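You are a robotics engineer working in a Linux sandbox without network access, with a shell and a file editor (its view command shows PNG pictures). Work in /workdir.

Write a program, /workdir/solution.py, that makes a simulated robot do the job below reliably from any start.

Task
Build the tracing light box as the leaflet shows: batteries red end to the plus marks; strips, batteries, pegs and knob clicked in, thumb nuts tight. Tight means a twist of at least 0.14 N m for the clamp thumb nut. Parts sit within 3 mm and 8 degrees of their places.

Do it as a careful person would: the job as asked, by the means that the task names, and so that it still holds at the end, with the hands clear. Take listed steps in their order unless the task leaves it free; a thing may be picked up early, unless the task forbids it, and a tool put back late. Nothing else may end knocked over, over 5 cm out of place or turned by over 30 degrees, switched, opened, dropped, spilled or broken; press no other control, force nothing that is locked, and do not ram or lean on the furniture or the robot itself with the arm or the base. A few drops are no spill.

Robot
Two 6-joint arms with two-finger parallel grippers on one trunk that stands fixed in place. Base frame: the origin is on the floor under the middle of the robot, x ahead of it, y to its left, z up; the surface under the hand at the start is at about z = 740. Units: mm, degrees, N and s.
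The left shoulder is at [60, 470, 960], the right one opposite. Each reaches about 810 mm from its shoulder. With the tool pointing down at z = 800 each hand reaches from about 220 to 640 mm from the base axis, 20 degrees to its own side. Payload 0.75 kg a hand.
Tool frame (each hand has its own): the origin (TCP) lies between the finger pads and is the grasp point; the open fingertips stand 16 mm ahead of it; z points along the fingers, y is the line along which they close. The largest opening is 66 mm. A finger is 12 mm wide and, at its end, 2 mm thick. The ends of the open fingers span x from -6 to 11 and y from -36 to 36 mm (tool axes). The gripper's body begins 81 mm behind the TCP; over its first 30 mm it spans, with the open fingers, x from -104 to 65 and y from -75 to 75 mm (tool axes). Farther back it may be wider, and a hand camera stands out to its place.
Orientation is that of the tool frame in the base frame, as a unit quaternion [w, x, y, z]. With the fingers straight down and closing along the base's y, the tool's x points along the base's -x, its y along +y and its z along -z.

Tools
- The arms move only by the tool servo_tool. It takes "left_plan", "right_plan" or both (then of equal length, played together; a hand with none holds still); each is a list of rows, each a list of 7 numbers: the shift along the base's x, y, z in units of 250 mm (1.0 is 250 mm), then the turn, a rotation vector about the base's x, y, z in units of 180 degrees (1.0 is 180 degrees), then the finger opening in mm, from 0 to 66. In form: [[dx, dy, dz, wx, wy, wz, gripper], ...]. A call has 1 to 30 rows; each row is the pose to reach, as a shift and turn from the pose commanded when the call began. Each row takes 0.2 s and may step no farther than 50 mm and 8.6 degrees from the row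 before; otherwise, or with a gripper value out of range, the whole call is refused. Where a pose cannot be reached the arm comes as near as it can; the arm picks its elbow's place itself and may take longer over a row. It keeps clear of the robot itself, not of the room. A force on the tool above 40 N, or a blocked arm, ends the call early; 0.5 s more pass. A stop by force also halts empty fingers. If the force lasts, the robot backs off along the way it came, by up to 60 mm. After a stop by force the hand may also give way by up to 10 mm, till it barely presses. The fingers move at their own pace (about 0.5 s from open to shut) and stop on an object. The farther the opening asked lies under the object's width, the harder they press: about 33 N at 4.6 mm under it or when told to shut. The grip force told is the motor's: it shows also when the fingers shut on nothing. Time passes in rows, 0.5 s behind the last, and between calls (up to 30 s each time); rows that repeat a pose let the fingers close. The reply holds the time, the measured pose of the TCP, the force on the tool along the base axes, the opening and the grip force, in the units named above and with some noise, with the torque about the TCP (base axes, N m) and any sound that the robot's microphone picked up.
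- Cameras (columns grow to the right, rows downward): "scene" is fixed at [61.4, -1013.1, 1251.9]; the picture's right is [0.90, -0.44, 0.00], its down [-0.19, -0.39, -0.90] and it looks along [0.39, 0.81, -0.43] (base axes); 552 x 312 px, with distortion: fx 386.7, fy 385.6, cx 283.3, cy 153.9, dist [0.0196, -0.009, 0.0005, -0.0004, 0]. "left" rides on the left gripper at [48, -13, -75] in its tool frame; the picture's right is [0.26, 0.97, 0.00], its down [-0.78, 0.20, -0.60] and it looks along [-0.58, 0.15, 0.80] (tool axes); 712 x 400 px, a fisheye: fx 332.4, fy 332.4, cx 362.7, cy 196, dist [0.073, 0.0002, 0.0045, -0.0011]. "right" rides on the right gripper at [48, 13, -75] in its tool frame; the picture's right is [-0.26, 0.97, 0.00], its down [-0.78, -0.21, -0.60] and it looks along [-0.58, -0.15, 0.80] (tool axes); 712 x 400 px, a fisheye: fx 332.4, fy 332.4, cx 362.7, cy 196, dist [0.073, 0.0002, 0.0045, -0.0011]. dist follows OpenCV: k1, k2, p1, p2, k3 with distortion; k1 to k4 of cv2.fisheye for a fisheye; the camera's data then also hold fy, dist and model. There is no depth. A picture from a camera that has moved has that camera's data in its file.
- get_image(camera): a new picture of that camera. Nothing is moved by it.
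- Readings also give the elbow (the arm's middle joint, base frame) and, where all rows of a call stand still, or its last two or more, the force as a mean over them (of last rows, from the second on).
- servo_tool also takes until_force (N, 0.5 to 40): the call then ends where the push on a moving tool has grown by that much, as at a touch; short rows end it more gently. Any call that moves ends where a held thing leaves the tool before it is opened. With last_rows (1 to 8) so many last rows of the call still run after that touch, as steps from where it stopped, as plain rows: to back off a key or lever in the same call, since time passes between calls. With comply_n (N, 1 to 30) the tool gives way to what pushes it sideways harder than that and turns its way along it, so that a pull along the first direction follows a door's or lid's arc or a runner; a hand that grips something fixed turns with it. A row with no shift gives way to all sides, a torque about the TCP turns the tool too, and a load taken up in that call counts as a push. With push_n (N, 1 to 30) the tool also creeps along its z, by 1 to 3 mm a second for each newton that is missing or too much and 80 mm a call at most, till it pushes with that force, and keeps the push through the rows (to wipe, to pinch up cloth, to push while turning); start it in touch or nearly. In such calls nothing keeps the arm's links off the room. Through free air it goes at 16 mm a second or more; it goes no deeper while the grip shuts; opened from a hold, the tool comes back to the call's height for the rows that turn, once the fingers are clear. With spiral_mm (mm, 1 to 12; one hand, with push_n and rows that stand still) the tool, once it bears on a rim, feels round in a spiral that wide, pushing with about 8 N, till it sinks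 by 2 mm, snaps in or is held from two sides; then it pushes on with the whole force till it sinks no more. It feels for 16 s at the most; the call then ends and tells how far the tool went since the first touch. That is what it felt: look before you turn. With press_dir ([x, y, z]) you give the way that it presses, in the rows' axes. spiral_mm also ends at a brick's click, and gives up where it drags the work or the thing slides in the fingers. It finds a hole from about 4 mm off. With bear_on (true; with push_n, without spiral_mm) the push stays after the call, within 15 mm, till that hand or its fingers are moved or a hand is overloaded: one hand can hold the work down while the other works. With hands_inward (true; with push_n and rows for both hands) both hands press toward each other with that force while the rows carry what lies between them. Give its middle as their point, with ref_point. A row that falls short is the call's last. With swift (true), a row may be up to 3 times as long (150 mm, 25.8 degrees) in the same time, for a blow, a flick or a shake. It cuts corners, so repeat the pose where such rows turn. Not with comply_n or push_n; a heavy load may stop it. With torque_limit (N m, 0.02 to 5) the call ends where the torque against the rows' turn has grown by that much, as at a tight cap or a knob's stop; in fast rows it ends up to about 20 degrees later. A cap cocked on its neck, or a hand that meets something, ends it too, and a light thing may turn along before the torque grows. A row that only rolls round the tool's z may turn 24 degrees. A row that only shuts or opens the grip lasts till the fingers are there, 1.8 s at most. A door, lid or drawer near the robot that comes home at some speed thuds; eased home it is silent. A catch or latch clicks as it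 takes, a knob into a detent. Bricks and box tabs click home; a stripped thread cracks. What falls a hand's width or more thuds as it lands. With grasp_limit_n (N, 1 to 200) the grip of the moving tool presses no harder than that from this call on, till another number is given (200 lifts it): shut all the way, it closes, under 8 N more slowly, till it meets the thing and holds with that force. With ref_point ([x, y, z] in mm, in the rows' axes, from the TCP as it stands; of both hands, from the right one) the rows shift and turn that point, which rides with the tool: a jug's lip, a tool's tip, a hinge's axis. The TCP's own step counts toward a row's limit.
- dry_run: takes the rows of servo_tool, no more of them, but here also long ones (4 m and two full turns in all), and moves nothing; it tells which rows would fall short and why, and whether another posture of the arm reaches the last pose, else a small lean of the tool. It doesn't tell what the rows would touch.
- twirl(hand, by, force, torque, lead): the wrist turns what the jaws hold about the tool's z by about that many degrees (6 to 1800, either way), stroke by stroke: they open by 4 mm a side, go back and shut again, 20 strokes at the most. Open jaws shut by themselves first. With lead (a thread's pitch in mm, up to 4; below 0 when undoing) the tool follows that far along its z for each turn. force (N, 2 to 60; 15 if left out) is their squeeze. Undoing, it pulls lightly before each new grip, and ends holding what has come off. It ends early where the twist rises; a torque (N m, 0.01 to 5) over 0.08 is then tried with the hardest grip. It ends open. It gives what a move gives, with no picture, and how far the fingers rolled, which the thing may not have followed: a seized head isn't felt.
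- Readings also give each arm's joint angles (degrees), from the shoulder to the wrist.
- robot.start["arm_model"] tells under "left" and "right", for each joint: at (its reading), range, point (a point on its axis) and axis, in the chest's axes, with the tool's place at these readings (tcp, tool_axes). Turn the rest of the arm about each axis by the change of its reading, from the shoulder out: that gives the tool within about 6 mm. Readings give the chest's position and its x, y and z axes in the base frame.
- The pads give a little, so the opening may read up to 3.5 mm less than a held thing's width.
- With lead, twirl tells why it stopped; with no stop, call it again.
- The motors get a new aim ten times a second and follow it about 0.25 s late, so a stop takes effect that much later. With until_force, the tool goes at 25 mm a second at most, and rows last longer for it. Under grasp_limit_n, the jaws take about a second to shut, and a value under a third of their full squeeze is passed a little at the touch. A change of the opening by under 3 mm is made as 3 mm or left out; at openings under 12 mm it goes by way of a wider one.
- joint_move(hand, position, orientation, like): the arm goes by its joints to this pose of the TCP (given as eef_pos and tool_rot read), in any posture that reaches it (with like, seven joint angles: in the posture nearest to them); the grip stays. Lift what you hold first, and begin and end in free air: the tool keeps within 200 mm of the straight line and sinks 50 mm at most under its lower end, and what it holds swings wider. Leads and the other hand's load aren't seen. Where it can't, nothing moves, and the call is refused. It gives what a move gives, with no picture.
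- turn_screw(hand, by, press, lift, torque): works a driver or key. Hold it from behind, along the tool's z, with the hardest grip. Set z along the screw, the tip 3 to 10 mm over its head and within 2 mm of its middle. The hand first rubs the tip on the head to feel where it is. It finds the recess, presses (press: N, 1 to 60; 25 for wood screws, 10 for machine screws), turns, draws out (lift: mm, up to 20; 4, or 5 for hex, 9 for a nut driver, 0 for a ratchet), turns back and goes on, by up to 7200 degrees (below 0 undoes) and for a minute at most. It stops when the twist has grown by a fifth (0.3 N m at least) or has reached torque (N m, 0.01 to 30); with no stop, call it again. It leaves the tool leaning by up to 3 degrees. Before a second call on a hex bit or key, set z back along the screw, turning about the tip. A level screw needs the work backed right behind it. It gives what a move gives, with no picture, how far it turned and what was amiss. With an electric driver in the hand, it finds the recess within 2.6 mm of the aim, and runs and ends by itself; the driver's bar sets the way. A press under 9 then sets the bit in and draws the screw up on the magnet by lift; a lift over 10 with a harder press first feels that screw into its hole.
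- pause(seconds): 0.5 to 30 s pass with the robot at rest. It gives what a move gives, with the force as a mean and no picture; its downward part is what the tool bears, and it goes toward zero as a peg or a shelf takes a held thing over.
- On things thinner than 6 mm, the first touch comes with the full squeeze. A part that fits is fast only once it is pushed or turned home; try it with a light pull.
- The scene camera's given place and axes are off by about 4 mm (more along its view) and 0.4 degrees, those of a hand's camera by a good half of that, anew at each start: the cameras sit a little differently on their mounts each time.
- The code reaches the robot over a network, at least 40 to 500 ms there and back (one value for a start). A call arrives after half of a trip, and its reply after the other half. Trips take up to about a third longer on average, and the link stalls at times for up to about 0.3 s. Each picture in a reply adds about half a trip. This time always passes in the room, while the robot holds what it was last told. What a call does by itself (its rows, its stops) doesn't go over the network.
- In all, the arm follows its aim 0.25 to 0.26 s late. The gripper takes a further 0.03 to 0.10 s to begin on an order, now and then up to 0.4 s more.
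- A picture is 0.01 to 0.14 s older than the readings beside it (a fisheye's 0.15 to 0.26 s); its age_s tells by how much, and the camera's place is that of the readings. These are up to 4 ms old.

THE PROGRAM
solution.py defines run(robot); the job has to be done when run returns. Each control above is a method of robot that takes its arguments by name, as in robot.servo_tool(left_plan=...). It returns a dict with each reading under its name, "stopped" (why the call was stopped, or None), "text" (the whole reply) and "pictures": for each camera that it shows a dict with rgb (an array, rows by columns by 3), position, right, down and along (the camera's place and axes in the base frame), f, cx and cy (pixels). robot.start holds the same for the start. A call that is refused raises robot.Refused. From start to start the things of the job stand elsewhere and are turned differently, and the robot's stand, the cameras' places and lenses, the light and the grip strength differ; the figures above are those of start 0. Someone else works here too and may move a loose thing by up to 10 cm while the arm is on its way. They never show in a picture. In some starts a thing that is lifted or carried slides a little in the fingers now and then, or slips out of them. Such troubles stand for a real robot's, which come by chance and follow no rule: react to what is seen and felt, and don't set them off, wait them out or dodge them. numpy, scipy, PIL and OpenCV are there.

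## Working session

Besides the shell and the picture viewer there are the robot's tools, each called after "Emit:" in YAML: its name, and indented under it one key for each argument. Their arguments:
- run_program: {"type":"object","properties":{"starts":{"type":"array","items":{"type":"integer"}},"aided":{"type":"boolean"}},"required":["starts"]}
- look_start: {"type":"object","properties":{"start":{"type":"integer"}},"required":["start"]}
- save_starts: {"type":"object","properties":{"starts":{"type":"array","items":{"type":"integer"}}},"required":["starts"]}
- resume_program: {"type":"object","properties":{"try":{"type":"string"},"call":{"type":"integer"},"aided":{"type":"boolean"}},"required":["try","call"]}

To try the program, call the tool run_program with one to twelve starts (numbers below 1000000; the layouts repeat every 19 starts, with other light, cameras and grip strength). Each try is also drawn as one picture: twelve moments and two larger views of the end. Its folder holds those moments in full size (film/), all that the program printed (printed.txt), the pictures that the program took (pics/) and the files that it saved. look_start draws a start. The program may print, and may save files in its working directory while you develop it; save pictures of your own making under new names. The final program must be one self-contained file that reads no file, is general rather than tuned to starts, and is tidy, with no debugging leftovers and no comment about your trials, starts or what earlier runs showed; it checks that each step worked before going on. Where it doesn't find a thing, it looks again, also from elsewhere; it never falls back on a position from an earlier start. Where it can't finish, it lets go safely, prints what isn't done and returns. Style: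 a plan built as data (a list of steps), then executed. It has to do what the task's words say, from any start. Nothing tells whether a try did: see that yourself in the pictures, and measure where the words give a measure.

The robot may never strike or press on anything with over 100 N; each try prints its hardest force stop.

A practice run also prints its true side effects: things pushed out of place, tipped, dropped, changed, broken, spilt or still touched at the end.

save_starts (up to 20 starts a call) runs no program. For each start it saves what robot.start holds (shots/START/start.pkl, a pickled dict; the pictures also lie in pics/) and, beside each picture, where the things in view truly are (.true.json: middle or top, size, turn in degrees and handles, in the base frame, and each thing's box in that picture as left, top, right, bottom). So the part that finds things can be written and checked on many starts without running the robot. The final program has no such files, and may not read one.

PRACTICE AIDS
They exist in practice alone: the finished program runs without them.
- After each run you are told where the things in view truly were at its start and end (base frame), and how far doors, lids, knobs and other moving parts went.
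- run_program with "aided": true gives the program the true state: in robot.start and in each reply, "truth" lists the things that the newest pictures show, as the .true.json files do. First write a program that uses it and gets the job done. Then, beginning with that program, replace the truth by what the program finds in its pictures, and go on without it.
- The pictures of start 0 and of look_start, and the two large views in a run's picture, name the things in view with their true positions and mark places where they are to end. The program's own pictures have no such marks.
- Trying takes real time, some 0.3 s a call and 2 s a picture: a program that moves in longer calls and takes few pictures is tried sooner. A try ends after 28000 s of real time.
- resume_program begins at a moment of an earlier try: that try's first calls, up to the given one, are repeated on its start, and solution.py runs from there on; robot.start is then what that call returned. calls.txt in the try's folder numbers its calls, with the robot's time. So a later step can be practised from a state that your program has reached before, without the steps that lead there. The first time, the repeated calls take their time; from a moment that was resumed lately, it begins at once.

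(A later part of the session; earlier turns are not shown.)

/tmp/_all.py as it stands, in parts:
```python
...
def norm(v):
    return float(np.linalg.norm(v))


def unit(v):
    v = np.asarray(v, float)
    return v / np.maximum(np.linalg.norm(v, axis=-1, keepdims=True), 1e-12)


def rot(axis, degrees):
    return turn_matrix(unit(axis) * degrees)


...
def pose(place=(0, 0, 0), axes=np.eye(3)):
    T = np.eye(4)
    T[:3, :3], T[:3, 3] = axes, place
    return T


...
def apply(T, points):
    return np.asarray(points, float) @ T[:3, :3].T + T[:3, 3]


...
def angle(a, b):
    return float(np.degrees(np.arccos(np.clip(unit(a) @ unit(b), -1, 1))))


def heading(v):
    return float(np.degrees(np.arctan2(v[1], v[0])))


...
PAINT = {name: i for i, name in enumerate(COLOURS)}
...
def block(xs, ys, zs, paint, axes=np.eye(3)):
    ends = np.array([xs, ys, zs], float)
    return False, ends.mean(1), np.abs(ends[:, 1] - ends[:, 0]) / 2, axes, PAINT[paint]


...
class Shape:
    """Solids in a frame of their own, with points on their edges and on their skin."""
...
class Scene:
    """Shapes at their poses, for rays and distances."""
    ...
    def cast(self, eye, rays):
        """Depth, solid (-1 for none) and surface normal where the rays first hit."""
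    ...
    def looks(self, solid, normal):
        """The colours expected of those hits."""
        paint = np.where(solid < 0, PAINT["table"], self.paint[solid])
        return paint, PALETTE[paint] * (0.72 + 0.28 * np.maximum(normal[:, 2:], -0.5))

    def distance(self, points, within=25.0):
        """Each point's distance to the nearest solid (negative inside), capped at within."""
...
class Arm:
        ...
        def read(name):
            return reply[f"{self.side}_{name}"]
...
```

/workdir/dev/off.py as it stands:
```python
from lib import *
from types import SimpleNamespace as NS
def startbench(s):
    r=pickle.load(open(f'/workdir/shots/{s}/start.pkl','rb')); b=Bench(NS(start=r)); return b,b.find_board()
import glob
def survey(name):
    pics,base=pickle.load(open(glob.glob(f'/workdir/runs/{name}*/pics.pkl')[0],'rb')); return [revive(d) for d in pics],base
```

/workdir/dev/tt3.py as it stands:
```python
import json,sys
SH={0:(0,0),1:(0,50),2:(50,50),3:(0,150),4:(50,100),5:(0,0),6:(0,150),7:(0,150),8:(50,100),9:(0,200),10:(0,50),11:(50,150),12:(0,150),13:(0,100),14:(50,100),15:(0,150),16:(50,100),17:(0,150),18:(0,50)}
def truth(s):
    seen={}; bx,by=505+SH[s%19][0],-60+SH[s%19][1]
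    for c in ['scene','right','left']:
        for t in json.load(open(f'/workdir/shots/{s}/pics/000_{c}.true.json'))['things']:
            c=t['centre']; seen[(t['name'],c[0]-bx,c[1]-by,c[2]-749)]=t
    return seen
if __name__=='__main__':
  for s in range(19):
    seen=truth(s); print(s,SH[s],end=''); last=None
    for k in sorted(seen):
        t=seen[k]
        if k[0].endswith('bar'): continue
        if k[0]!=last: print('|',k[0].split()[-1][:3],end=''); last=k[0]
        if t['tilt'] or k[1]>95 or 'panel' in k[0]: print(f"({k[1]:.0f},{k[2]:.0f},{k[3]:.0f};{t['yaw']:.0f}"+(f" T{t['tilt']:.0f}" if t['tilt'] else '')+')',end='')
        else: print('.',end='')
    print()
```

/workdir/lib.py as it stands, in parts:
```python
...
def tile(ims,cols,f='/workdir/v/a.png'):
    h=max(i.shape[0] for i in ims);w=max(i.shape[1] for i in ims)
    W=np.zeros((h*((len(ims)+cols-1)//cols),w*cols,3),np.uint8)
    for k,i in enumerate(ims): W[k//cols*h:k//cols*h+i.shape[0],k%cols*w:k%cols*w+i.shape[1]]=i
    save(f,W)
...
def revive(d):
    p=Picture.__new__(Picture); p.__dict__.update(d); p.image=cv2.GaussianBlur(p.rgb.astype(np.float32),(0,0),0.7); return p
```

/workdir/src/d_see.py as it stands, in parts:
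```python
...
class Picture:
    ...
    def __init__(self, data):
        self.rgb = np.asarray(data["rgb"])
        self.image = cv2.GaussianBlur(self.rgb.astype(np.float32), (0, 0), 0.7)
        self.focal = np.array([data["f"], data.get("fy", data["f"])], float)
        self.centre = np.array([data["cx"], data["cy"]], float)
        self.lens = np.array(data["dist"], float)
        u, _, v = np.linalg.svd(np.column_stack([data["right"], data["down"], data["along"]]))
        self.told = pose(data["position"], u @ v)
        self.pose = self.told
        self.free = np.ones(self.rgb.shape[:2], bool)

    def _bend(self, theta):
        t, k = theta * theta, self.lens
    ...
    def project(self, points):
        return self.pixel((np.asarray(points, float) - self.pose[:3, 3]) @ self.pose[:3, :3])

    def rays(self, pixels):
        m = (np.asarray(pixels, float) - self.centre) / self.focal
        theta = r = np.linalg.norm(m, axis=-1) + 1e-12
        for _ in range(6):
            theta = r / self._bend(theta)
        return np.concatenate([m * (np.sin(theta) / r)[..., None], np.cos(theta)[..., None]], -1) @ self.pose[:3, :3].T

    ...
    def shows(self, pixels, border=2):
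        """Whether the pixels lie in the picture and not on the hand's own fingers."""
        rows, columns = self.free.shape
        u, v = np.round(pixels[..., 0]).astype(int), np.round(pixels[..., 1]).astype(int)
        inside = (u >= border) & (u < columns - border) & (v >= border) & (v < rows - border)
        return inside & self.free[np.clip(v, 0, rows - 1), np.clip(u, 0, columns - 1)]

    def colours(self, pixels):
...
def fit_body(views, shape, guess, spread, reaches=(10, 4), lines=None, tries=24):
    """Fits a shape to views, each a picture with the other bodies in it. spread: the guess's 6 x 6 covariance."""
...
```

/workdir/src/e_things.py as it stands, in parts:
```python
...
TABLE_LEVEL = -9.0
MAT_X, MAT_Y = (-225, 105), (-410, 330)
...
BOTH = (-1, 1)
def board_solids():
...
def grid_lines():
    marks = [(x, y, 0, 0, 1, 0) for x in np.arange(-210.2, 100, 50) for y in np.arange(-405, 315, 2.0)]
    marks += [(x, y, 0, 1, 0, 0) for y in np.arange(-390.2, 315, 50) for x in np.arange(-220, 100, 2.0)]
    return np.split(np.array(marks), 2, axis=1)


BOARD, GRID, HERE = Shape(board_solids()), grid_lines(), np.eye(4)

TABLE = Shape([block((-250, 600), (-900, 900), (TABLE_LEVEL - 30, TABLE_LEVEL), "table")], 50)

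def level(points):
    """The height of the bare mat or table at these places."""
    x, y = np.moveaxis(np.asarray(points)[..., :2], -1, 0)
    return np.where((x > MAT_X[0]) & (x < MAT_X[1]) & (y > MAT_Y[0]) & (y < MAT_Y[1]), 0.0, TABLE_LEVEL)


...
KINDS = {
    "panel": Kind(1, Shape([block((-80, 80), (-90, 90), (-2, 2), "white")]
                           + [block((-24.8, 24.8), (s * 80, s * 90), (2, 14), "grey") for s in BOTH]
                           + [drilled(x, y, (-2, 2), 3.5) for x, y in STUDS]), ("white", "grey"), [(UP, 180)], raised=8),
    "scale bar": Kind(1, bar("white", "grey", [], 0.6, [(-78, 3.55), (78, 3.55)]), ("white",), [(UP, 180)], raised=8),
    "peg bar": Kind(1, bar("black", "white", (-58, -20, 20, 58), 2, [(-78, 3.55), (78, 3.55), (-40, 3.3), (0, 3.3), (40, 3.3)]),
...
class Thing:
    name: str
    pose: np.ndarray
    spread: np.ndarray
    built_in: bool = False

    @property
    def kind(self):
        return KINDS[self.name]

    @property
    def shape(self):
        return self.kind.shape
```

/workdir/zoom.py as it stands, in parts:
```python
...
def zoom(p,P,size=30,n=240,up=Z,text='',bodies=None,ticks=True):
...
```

View /workdir/v/a.png

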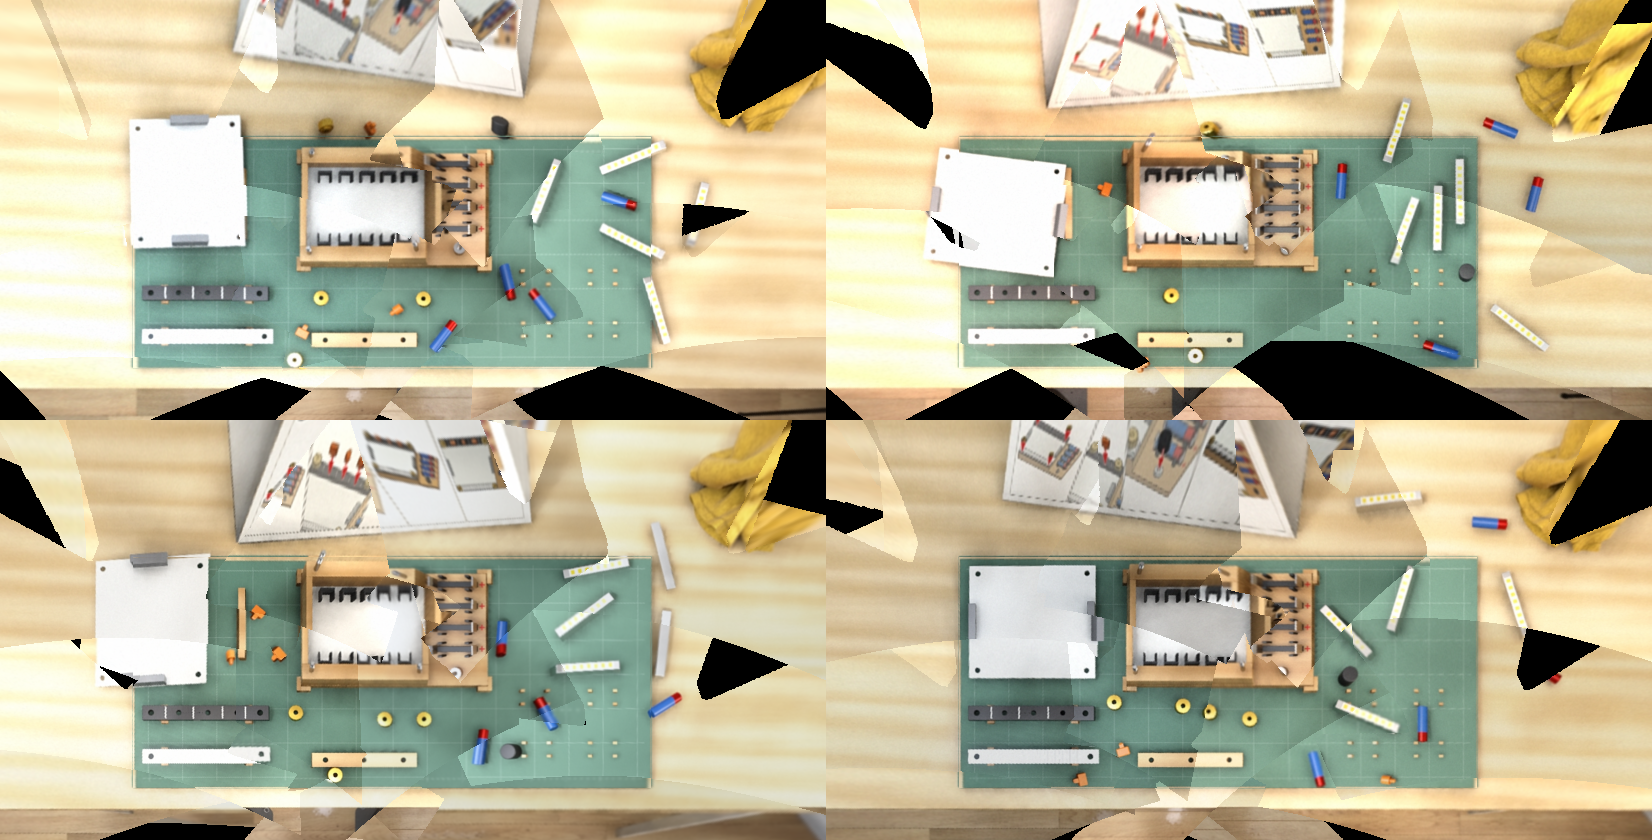

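```bash
cd /workdir; cat > src/i_find.py <<'E'
# ----------------------------------------------------------------------------------------------
# Finding the parts
# ----------------------------------------------------------------------------------------------

CELL = 2.0
MAP_X, MAP_Y = np.arange(-250, 290, CELL), np.arange(-640, 520, CELL)
MAP = np.dstack(np.meshgrid(MAP_X, MAP_Y, indexing="ij"))
LEAFLET = Shape([block((-3, 0), (-210, 210), (0, 297), "white"), block((-1, 120), (-205, 205), (0, 60), "white")], 50)
LEAFLET_LEAN = 20


def ramp(value, zero, one):
    return np.clip((value - zero) / (one - zero), 0, 1)


def paint_images(picture):
    """For each paint, how much each pixel looks like it, from 0 to 1, judged against what lies around."""
    rgb = picture.image
    r, g, b = np.moveaxis(rgb, -1, 0)
    top = np.maximum(np.maximum(r, g), b) + 8
    ruddy, yellow = (r - g) / top, (g - b) / top
    rows, columns = top.shape
    pixels = np.dstack(np.meshgrid(np.arange(1.5, columns, 4), np.arange(1.5, rows, 4)))
    _, solid, normal = (scene := Scene([(BOARD, HERE)])).cast(picture.pose[:3, 3], picture.rays(pixels).reshape(-1, 3))
    behind = scene.looks(solid, normal)[0].reshape(pixels.shape[:2])

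    def whole(small):
        return cv2.resize(small.astype(np.float32), (columns, rows))

    def table_mean(image):
        use = ((behind == PAINT["table"]) & picture.free[1::4, 1::4] & (np.abs(yellow[1::4, 1::4] - 0.15) < 0.17)).astype(np.float32)
        return whole(cv2.GaussianBlur(use * image[1::4, 1::4], (0, 0), 9) / (cv2.GaussianBlur(use, (0, 0), 9) + 1e-6))
    mat, wood = whole(behind == PAINT["mat"]), whole(ndimage.binary_dilation(behind == PAINT["wood"]))
    table = whole(behind == PAINT["table"])
    warm = table * np.maximum(table_mean(ruddy + yellow), 0.07) + wood * (1 - table) * 0.3 + (1 - table) * (1 - wood) * 0.4
    pale = ramp((ruddy + yellow) / warm, 0.75, 0.45) * ramp(ruddy, -0.11, -0.05)
    least = np.maximum(0.16 + 0.16 * wood, table * (table_mean(ruddy) + 0.1))
    glare = mat * (1 - wood) * ramp(g, 205, 235) * ramp(ruddy, -0.04, 0)
    return dict(
        blue=ramp(yellow, -0.1, -0.2),
        red=ramp(ruddy, 0.3, 0.5) * ramp(yellow, 0.16, 0.08),
        orange=ramp(ruddy - least, 0, 0.09) * ramp(yellow, 0.08, 0.16) * ramp(yellow - ruddy, 0.16, 0.08),
        brass=np.maximum(ramp(yellow - 0.1 * (1 - mat), 0.17, 0.28) * ramp(yellow - ruddy, 0.06, 0.16), 0.6 * glare),
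        black=ramp(top, 165, 120) * ramp(np.maximum(np.abs(ruddy), np.abs(ruddy + yellow)), 0.2, 0.1) * ramp(ruddy, -0.15, -0.09),
        led=ramp(yellow - table * table_mean(yellow), 0.04, 0.12) * ramp(ruddy, 0.14, 0.08) * ramp(ruddy, -0.1, -0.05) * ramp(g, 120, 160),
        white=pale * ramp(top, 115, 160), grey=pale * ramp(top, 60, 90))


def likeness(picture, paints, pixels):
    """How much the picture looks like any of these paints at the pixels."""
    if picture.paints is None:
        picture.paints = {name: (255 * image).astype(np.uint8) for name, image in paint_images(picture).items()}
    grid = np.asarray(pixels, np.float32).reshape(len(pixels), -1, 2)
    found = [cv2.remap(picture.paints[name], grid[..., 0], grid[..., 1], cv2.INTER_LINEAR) for name in paints]
    return np.max(found, axis=0).reshape(pixels.shape[:-1]) / 255


def height_map(bodies):
    """The level of the broad surfaces of these bodies over the map's cells."""
    scene, heights = Scene(bodies), np.full(MAP.shape[:2], TABLE_LEVEL, np.float32)
    for middle, reach in zip(scene.middle, np.einsum("kij,kj->ki", np.abs(scene.axes), scene.half)):
        if min(reach[:2]) > 8:
            under = np.ix_(np.abs(MAP_X - middle[0]) <= reach[0], np.abs(MAP_Y - middle[1]) <= reach[1])
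            heights[under] = np.maximum(heights[under], middle[2] + reach[2])
    return heights


def paint_map(pictures, paints, heights):
    """How much each cell of the map, at these heights, looks like the paints, and whether it was seen."""
    ground = np.dstack([MAP, heights])
    total, weight = np.zeros(heights.shape), np.zeros(heights.shape)
    for picture in pictures:
        eye = picture.pose[:3, 3]
        near = tuple(slice(*np.searchsorted(axis, (at - 2 * eye[2], at + 2 * eye[2]))) for axis, at in zip((MAP_X, MAP_Y), eye))
        if ground[near].size:
            pixels, ray = picture.project(ground[near]), ground[near] - eye
            steep = picture.shows(pixels) * ramp(-unit(ray)[..., 2], 0.45, 0.95) ** 2 * (250 / np.linalg.norm(ray, axis=2)) ** 2
            total[near] += steep * likeness(picture, paints, pixels)
            weight[near] += steep
    return (total / np.maximum(weight, 1e-3)).astype(np.float32), (weight > 0.01).astype(np.float32)


def find_leaflet(pictures):
    """The pose of the leaflet's stand, by its lower edge."""
    pale, seen = paint_map(pictures, ("grey",), np.full(MAP.shape[:2], TABLE_LEVEL))
    pale = (pale - 0.4) * seen * (MAP[..., 0] > MAT_X[1])
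    grid, best = np.dstack(np.meshgrid(np.arange(-50, 51), np.arange(-120, 121), indexing="ij")) * CELL, (0, None)
    for yaw in range(-16, 17, 2):
        x, y = np.moveaxis(grid @ rot(Z, yaw)[:2, :2], -1, 0)
        template = ((np.abs(y) < 208) & (np.abs(x) < 20)) * np.sign(x) - ((np.abs(np.abs(y) - 220) < 12) & (x > 0) & (x < 20))
        _, score, _, (j, i) = cv2.minMaxLoc(cv2.filter2D(pale, -1, template.astype(np.float32), borderType=cv2.BORDER_CONSTANT))
        if score > best[0]:
            best = score, pose((MAP_X[i], MAP_Y[j], TABLE_LEVEL), rot(Z, yaw) @ rot(Y, LEAFLET_LEAN))
    return best[1] if best[0] > 500 else None


def candidates(kind, pictures, heights, allowed):
    """Places and headings, best first, where the pictures show a patch of the kind's size and paints."""
    length, width, tall = np.ptp(kind.shape.skin @ kind.rests[0][0].T, axis=0)
    patch, seen = paint_map(pictures, [name for name in kind.paints if name != "grey"], heights + kind.raised + 0.7 * tall)
    half = int(np.hypot(length, width) / 2 / CELL) + 12
    grid = np.dstack(np.meshgrid(*[np.arange(-half, half + 1) * CELL] * 2, indexing="ij"))
    responses, yaws = [], np.arange(0, 180, 6) if max(length, width) > 40 else np.arange(0, 180, 45)
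    for yaw in yaws:
        out = (np.abs(grid @ rot(Z, yaw)[:2, :2]) - (length / 2, width / 2)).max(2)
        inner, ring = (cv2.filter2D(patch, -1, k) / np.maximum(cv2.filter2D(seen, -1, k), least) for mask, least in
                       ((out < -0.5, 0.7), ((out > 5) & (out < 15), 0.3)) for k in [(mask / mask.sum()).astype(np.float32)])
        responses.append(inner - 1.3 * ring)
    best = np.max(responses, axis=0) * allowed
    peaks = np.argwhere((best == ndimage.maximum_filter(best, 7)) & (best > 0.17))
    return [(np.r_[MAP[i, j], heights[i, j] + kind.raised], yaws[np.argmax([r[i, j] for r in responses])])
            for i, j in sorted(peaks, key=lambda peak: -best[tuple(peak)])]


def evidence(kind, T, views):
    """How well the colours in the views bear out a part at this pose, up to 1."""
    score, weight = 0.0, 0.0
    for picture, others in views:
        outline = picture.project(apply(T, kind.shape.skin))
        scale = picture.focal[0] / norm(T[:3, 3] - picture.pose[:3, 3])
        step = max(np.sqrt(cv2.contourArea(cv2.convexHull(outline.astype(np.float32))) / 350), 0.9)
        margin = int(max(4 * scale / step, 2))
        low = np.maximum(outline.min(0) - margin * step, 0)
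        high = np.minimum(outline.max(0) + margin * step, picture.free.shape[::-1])
        if (high - low < 2 * step).any():
            continue
        pixels = np.dstack(np.meshgrid(np.arange(low[0], high[0], step), np.arange(low[1], high[1], step)))
        hull = np.zeros(pixels.shape[:2], np.uint8)
        cv2.fillConvexPoly(hull, cv2.convexHull(np.round((outline - low) / step).astype(np.int32)), 1)
        pixels = pixels[(cv2.dilate(hull, np.ones((2 * margin + 1,) * 2, np.uint8)) > 0) & picture.shows(pixels)]
        scene = Scene([(kind.shape, T)] + others)
        _, solid, normal = scene.cast(picture.pose[:3, 3], picture.rays(pixels))
        paint, own = scene.looks(solid, normal)[0], (solid >= 0) & (solid < scene.first[1])
        painted = np.isin(paint, [PAINT[name] for name in kind.paints])
        counted = own & (painted | (normal[:, 2] > 0.7) & (paint == PAINT["alloy"]))
        if counted.sum() > 10:
            inside = likeness(picture, kind.paints, pixels)
            for name in {"blue", "red"} & set(kind.paints):
                inside = np.where(paint == PAINT[name], likeness(picture, [name], pixels), inside)
            around = ~own & ~painted & ~np.isin(paint, (PAINT["alloy"], PAINT["hole"]))
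            outside = likeness(picture, [name for name in kind.paints if name not in ("led", "grey")], pixels)
            sharp = counted.sum() * (step / scale) ** 2 * min(scale, 2.5) ** 2
            score += sharp * (inside[counted].sum() - 0.7 * outside[around].sum()) / counted.sum()
            weight += sharp
    return score / max(weight, 1e-9)


def marked(kind, T, views):
    """How well the views show a small part's LEDs or hole where this pose has them, from -1 to 1; 0 if hidden."""
    shape = kind.shape
    marks = np.flatnonzero(np.isin(shape.paint, (PAINT["led"], PAINT["hole"])))
    if len(marks) == 0 or shape.size > 60:
        return 0.0
    leds = shape.paint[marks[0]] == PAINT["led"]
    around = np.array([(np.cos(a), np.sin(a), 0) for a in np.arange(8) * np.pi / 4])
    votes = [0.0]
    for (picture, others), face in itertools.product(views, BOTH):
        eye = picture.pose[:3, 3]
        sharp = face * unit(eye - T[:3, 3]) @ T[:3, 2] * picture.focal[0] / norm(eye - T[:3, 3])
        if sharp < 0.3:
            continue
        height = (shape.high if face > 0 else shape.low)[2] * Z
        spots = shape.middle[marks] * (1, 1, 0) if leds else 1.6 * around
        points = apply(T, np.vstack([spots, spots + (5, 0, 0) if leds else 6.5 * around]) + height)
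        depth = Scene([(shape, T)] + others).cast(eye, unit(points - eye))[0]
        pixels = picture.project(points)
        clear = (picture.shows(pixels) & (depth > np.linalg.norm(points - eye, axis=1) - 1.5)).reshape(2, -1).all(0)
        if clear.sum() >= 3:
            spot, side = picture.colours(pixels).reshape(2, -1, 3)[:, clear] + 10
            contrast = (np.median(side[:, 2] / side[:, 1] - spot[:, 2] / spot[:, 1]) / 0.05 if leds
                        else (1 - spot.mean() / side.mean()) / 0.1)
            there = abs(shape.middle[marks[0], 2] + face * shape.half[marks[0], 2] - height[2]) < 1
            votes.append((np.clip(contrast - 1, -1, 1) if there else np.clip(1 - contrast, -1, 0)) * min(sharp, 1))
    return float(np.clip(max(votes) + min(votes), -1, 1))


def lying_spread(place, lift, lean, turn):
    return np.diag(np.array([place, place, lift, lean, lean, turn], float) ** 2)


def askew(kind, T):
    """By how many degrees a part is off the nearest of the ways in which it lies on a level surface."""
    if kind.round:
        return min(abs(angle(T[:3, 2], Z) - angle(s * axes[:, 2], Z)) for axes, _ in kind.rests for s in BOTH)
    return min(angle(T[2, :3], s * axes[2]) for axes, _ in kind.rests for s in BOTH)


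def on_flat_ground(kind, T):
    """Whether a part at this pose has nothing but level mat or table under it."""
    under = apply(T, kind.shape.skin * 1.1)
    under[:, 2] = level(under) + 4
    return not kind.raised and np.ptp(under[:, 2]) == 0 and BOARD_SCENE.distance(under, 5).min() > 2


def worth_of(kind, fit, views):
    return (evidence(kind, fit.pose, views) + 0.6 * fit.match + 0.25 * marked(kind, fit.pose, views)
            - 0.003 * askew(kind, fit.pose) - 0.03 * (fit.pose[2, 2] < -0.7))


def identify(kind, spot, yaw, views):
    """The best account of a part lying near a spot, of all the ways it can lie: its worth and its fit."""
    guesses, long = [], kind.shape.size > 20
    for rest, (axes, period) in enumerate(kind.rests):
        for turn in yaw + np.arange(0, max(period, 1), 180 if long else 30):
            lying = rot(Z, turn) @ axes
            points = kind.shape.skin @ lying.T
            T = pose(spot - np.r_[(points.min(0) + points.max(0))[:2] / 2, points[:, 2].min()], lying)
            guesses.append((evidence(kind, T, views[:2]), T, rest))
    guesses.sort(key=lambda guess: -guess[0])
    tried, best = [], (-1.0, None)
    for score, T, rest in guesses:
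        if tried and (score < max(0.1, guesses[0][0] - 0.3) or tried.count(rest) >= (2 if long else 3)):
            continue
        tried.append(rest)
        lift, lean = (0.8, 1.5) if on_flat_ground(kind, T) else (4, 7)
        fit = fit_body(views, kind.shape, T, lying_spread(4, lift, lean, 6 if long else 14), (10, 4), None, 24)
        best = max(best, (worth_of(kind, fit, views), fit), key=lambda entry: entry[0])
    return best


def best_views(pictures, point, size, others, count=3):
    """Those of the pictures that show most of what lies about a point."""
    around = point + size * np.array([(np.cos(a), np.sin(a), 0) for a in np.arange(8) * np.pi / 4] + [(0, 0, 0)])
    merits = []
    for picture in pictures:
        ray = point - picture.pose[:3, 3]
        merits.append(picture.shows(picture.project(around)).mean() ** 2 * ramp(-unit(ray)[2], 0.1, 0.8) / norm(ray))
    return [(pictures[k], others) for k in np.argsort(merits)[::-1][:count] if merits[k] > 0.1 * max(merits)]


def search(wanted, pictures, bodies, heights, allowed):
    """The parts that the pictures show besides the given bodies; wanted: so many of each of some like kinds."""
    found, failures, total = [], 0, sum(wanted.values())
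    for spot, yaw in candidates(KINDS[next(iter(wanted))], pictures, heights, allowed):
        others = bodies + [(KINDS[name].shape, fit.pose) for _, name, fit in (max(accounts) for accounts in found)]
        if Scene(others).distance(spot[None] + (0, 0, 5))[0] < 1.5:
            continue
        views = best_views(pictures, spot + (0, 0, 5), KINDS[next(iter(wanted))].shape.size, others)
        accounts = [(worth, name, fit) for name in wanted for worth, fit in [identify(KINDS[name], spot, yaw, views)]]
        if max(accounts)[0] > 0.62 and Scene(others).distance(max(accounts)[2].pose[None, :3, 3])[0] > 1:
            found.append(accounts)
        else:
            failures += 1
        if sum(max(accounts)[0] > 1.0 for accounts in found) >= total or len(found) + failures >= total + 5:
            break
    found = sorted(found, key=lambda accounts: -max(accounts)[0])[:total]
    names = [k for k, count in enumerate(wanted.values()) for _ in range(count)]
    choice = max(set(itertools.permutations(names, len(found))), key=lambda c: sum(a[k][0] for a, k in zip(found, c)))
    return [Thing(name, fit.pose, worth) for worth, name, fit in (accounts[k] for accounts, k in zip(found, choice))]
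E
python - <<'E'
s=open('/workdir/src/e_things.py').read()
s=s.replace("BOARD, GRID, HERE = Shape(board_solids()), grid_lines(), np.eye(4)\n\n","BOARD, GRID, HERE = Shape(board_solids()), grid_lines(), np.eye(4)\nBOARD_SCENE = Scene([(BOARD, HERE)])\n")
s=s.replace("    spread: np.ndarray\n","    worth: float      # how sure the pictures are of it\n")
open('/workdir/src/e_things.py','w').write(s)
s=open('/workdir/src/d_see.py').read()
s=s.replace("        self.free = np.ones(self.rgb.shape[:2], bool)\n","        self.free = np.ones(self.rgb.shape[:2], bool)\n        self.paints = None\n")
open('/workdir/src/d_see.py','w').write(s)
s=open('/workdir/lib.py').read()
s=s.replace("p.__dict__.update(d);","p.__dict__.update(d); p.paints=None;")
open('/workdir/lib.py','w').write(s)
E
cat > dev/t_det.py <<'E'
from off import *
from zoom import zoom
from tt3 import truth
import sys
ims=[]
for name in sys.argv[1:]:
    ps,base=survey(name); s=int(name.split('start')[1]); tr=truth(s%19); t0=time.time()
    bodies=[(BOARD,HERE)]; H=height_map(bodies); Lf=find_leaflet(ps); allowed=np.ones(H.shape,bool)
    if Lf is not None:
        d=(MAP-Lf[:2,3])@rot(Z,heading(Lf[:3,0]))[:2,:2]; allowed=~((d[...,0]>-4)&(np.abs(d[...,1])<212+.5*d[...,0])); print(name,'leaflet',Lf[:3,3],round(heading(Lf[:3,0])),'%.1fs'%(time.time()-t0))
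    for w in ({'panel':1},{'scale bar':1},{'peg bar':1},{'battery':4},{'strip':5},{'nut':4},{'flat peg':2,'round peg':1},{'knob':1}):
        t0=time.time(); f=search(w,ps,bodies,H,allowed); out=f'{list(w)[0][:5]} {time.time()-t0:.1f}s'
        for t in f:
            bodies.append((t.shape,t.pose)); c=t.pose[:3,3]
            d=min([np.array(kk[1:])-c for kk in tr if t.name in kk[0]] or [np.zeros(3)],key=norm)
            out+=f' | {t.worth:.2f} e{norm(d):.0f} t{angle(t.pose[:3,2],Z):.0f}'+(f' {c.round().astype(int)}' if norm(d)>7 else '')
            if 'peg' in t.name[-3:] or t.name=='knob' or norm(d)>7 or t.worth<.9:
                v=best_views(ps,c,t.shape.size,[])[0][0]; ims.append(zoom(v,c,t.shape.size*2.6,130,bodies=[(t.shape,t.pose)],ticks=False))
        print(out+(' MISSING' if len(f)<sum(w.values()) else ''))
tile(ims,10)
E
./py dev/t_det.py 009_start3 009_start2 009_start5 009_start14
```

```text
009_start3 leaflet [200. -20.  -9.] -10 0.6s
panel 0.8s | 1.33 e6 t0
scale 1.0s | 1.41 e0 t5
peg b 1.1s | 1.15 e0 t1
batte 1.1s | 1.30 e0 t90 | 1.28 e0 t91 | 1.26 e1 t90 | 1.26 e1 t91
strip 2.0s | 1.39 e1 t2 | 1.35 e1 t5 | 1.32 e1 t11 | 1.26 e2 t14 MISSING
nut 0.9s | 1.39 e0 t1 | 1.38 e0 t0 | 1.01 e507 t0 [ 131 -520   -3] | 1.01 e1 t90
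flat  1.6s | 1.18 e0 t91 | 1.15 e0 t179 MISSING
knob 0.4s | 1.12 e0 t92
009_start2 leaflet [146. -30.  -9.] 4 0.5s
panel 0.8s | 1.36 e7 t10
scale 1.0s | 1.28 e4 t7
peg b 1.1s | 1.36 e0 t2
batte 1.2s | 1.23 e0 t90 | 1.23 e1 t91 | 1.20 e1 t91 | 1.16 e5 t88
strip 1.6s | 1.33 e1 t3 | 1.31 e1 t4 | 1.26 e2 t88 | 1.24 e1 t6 | 1.03 e3 t86
nut 0.9s | 1.41 e1 t1 | 1.39 e0 t1 | 1.34 e0 t1 | 1.19 e1 t1
flat  1.7s | 1.08 e0 t90 | 1.08 e0 t91 | 0.96 e0 t90
knob 1.4s | 1.00 e0 t3
009_start5 leaflet [166.  -6.  -9.] 4 0.5s
panel 0.9s | 1.25 e6 t0
scale 1.1s | 1.32 e1 t1
peg b 1.1s | 1.05 e0 t0
batte 1.1s | 1.32 e1 t90 | 1.29 e0 t90 | 1.23 e1 t91 | 1.17 e0 t90
strip 1.6s | 1.46 e1 t1 | 1.45 e1 t1 | 1.29 e1 t10 | 1.27 e0 t0 | 1.23 e1 t0
nut 0.9s | 1.26 e1 t1 | 1.06 e1 t5 | 1.03 e3 t86 MISSING
flat  0.8s | 0.99 e0 t89 | 0.91 e0 t90 MISSING
knob 0.4s | 1.16 e0 t0
009_start14 leaflet [166.  64.  -9.] -8 0.5s
panel 0.8s | 1.44 e7 t1
scale 1.0s | 1.30 e0 t5
peg b 1.0s | 1.36 e0 t1
batte 1.0s | 1.29 e0 t90 | 1.21 e0 t89 | 1.14 e1 t91 MISSING
strip 1.6s | 1.30 e1 t4 | 1.28 e1 t1 | 1.25 e0 t93 | 1.19 e1 t1 | 0.99 e0 t3
nut 0.8s | 1.39 e0 t1 | 1.39 e0 t1 | 1.38 e0 t1 | 1.35 e0 t0
flat  1.6s | 1.05 e0 t90 | 1.01 e0 t90 | 0.99 e0 t92
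knob 0.4s | 1.12 e0 t1
```

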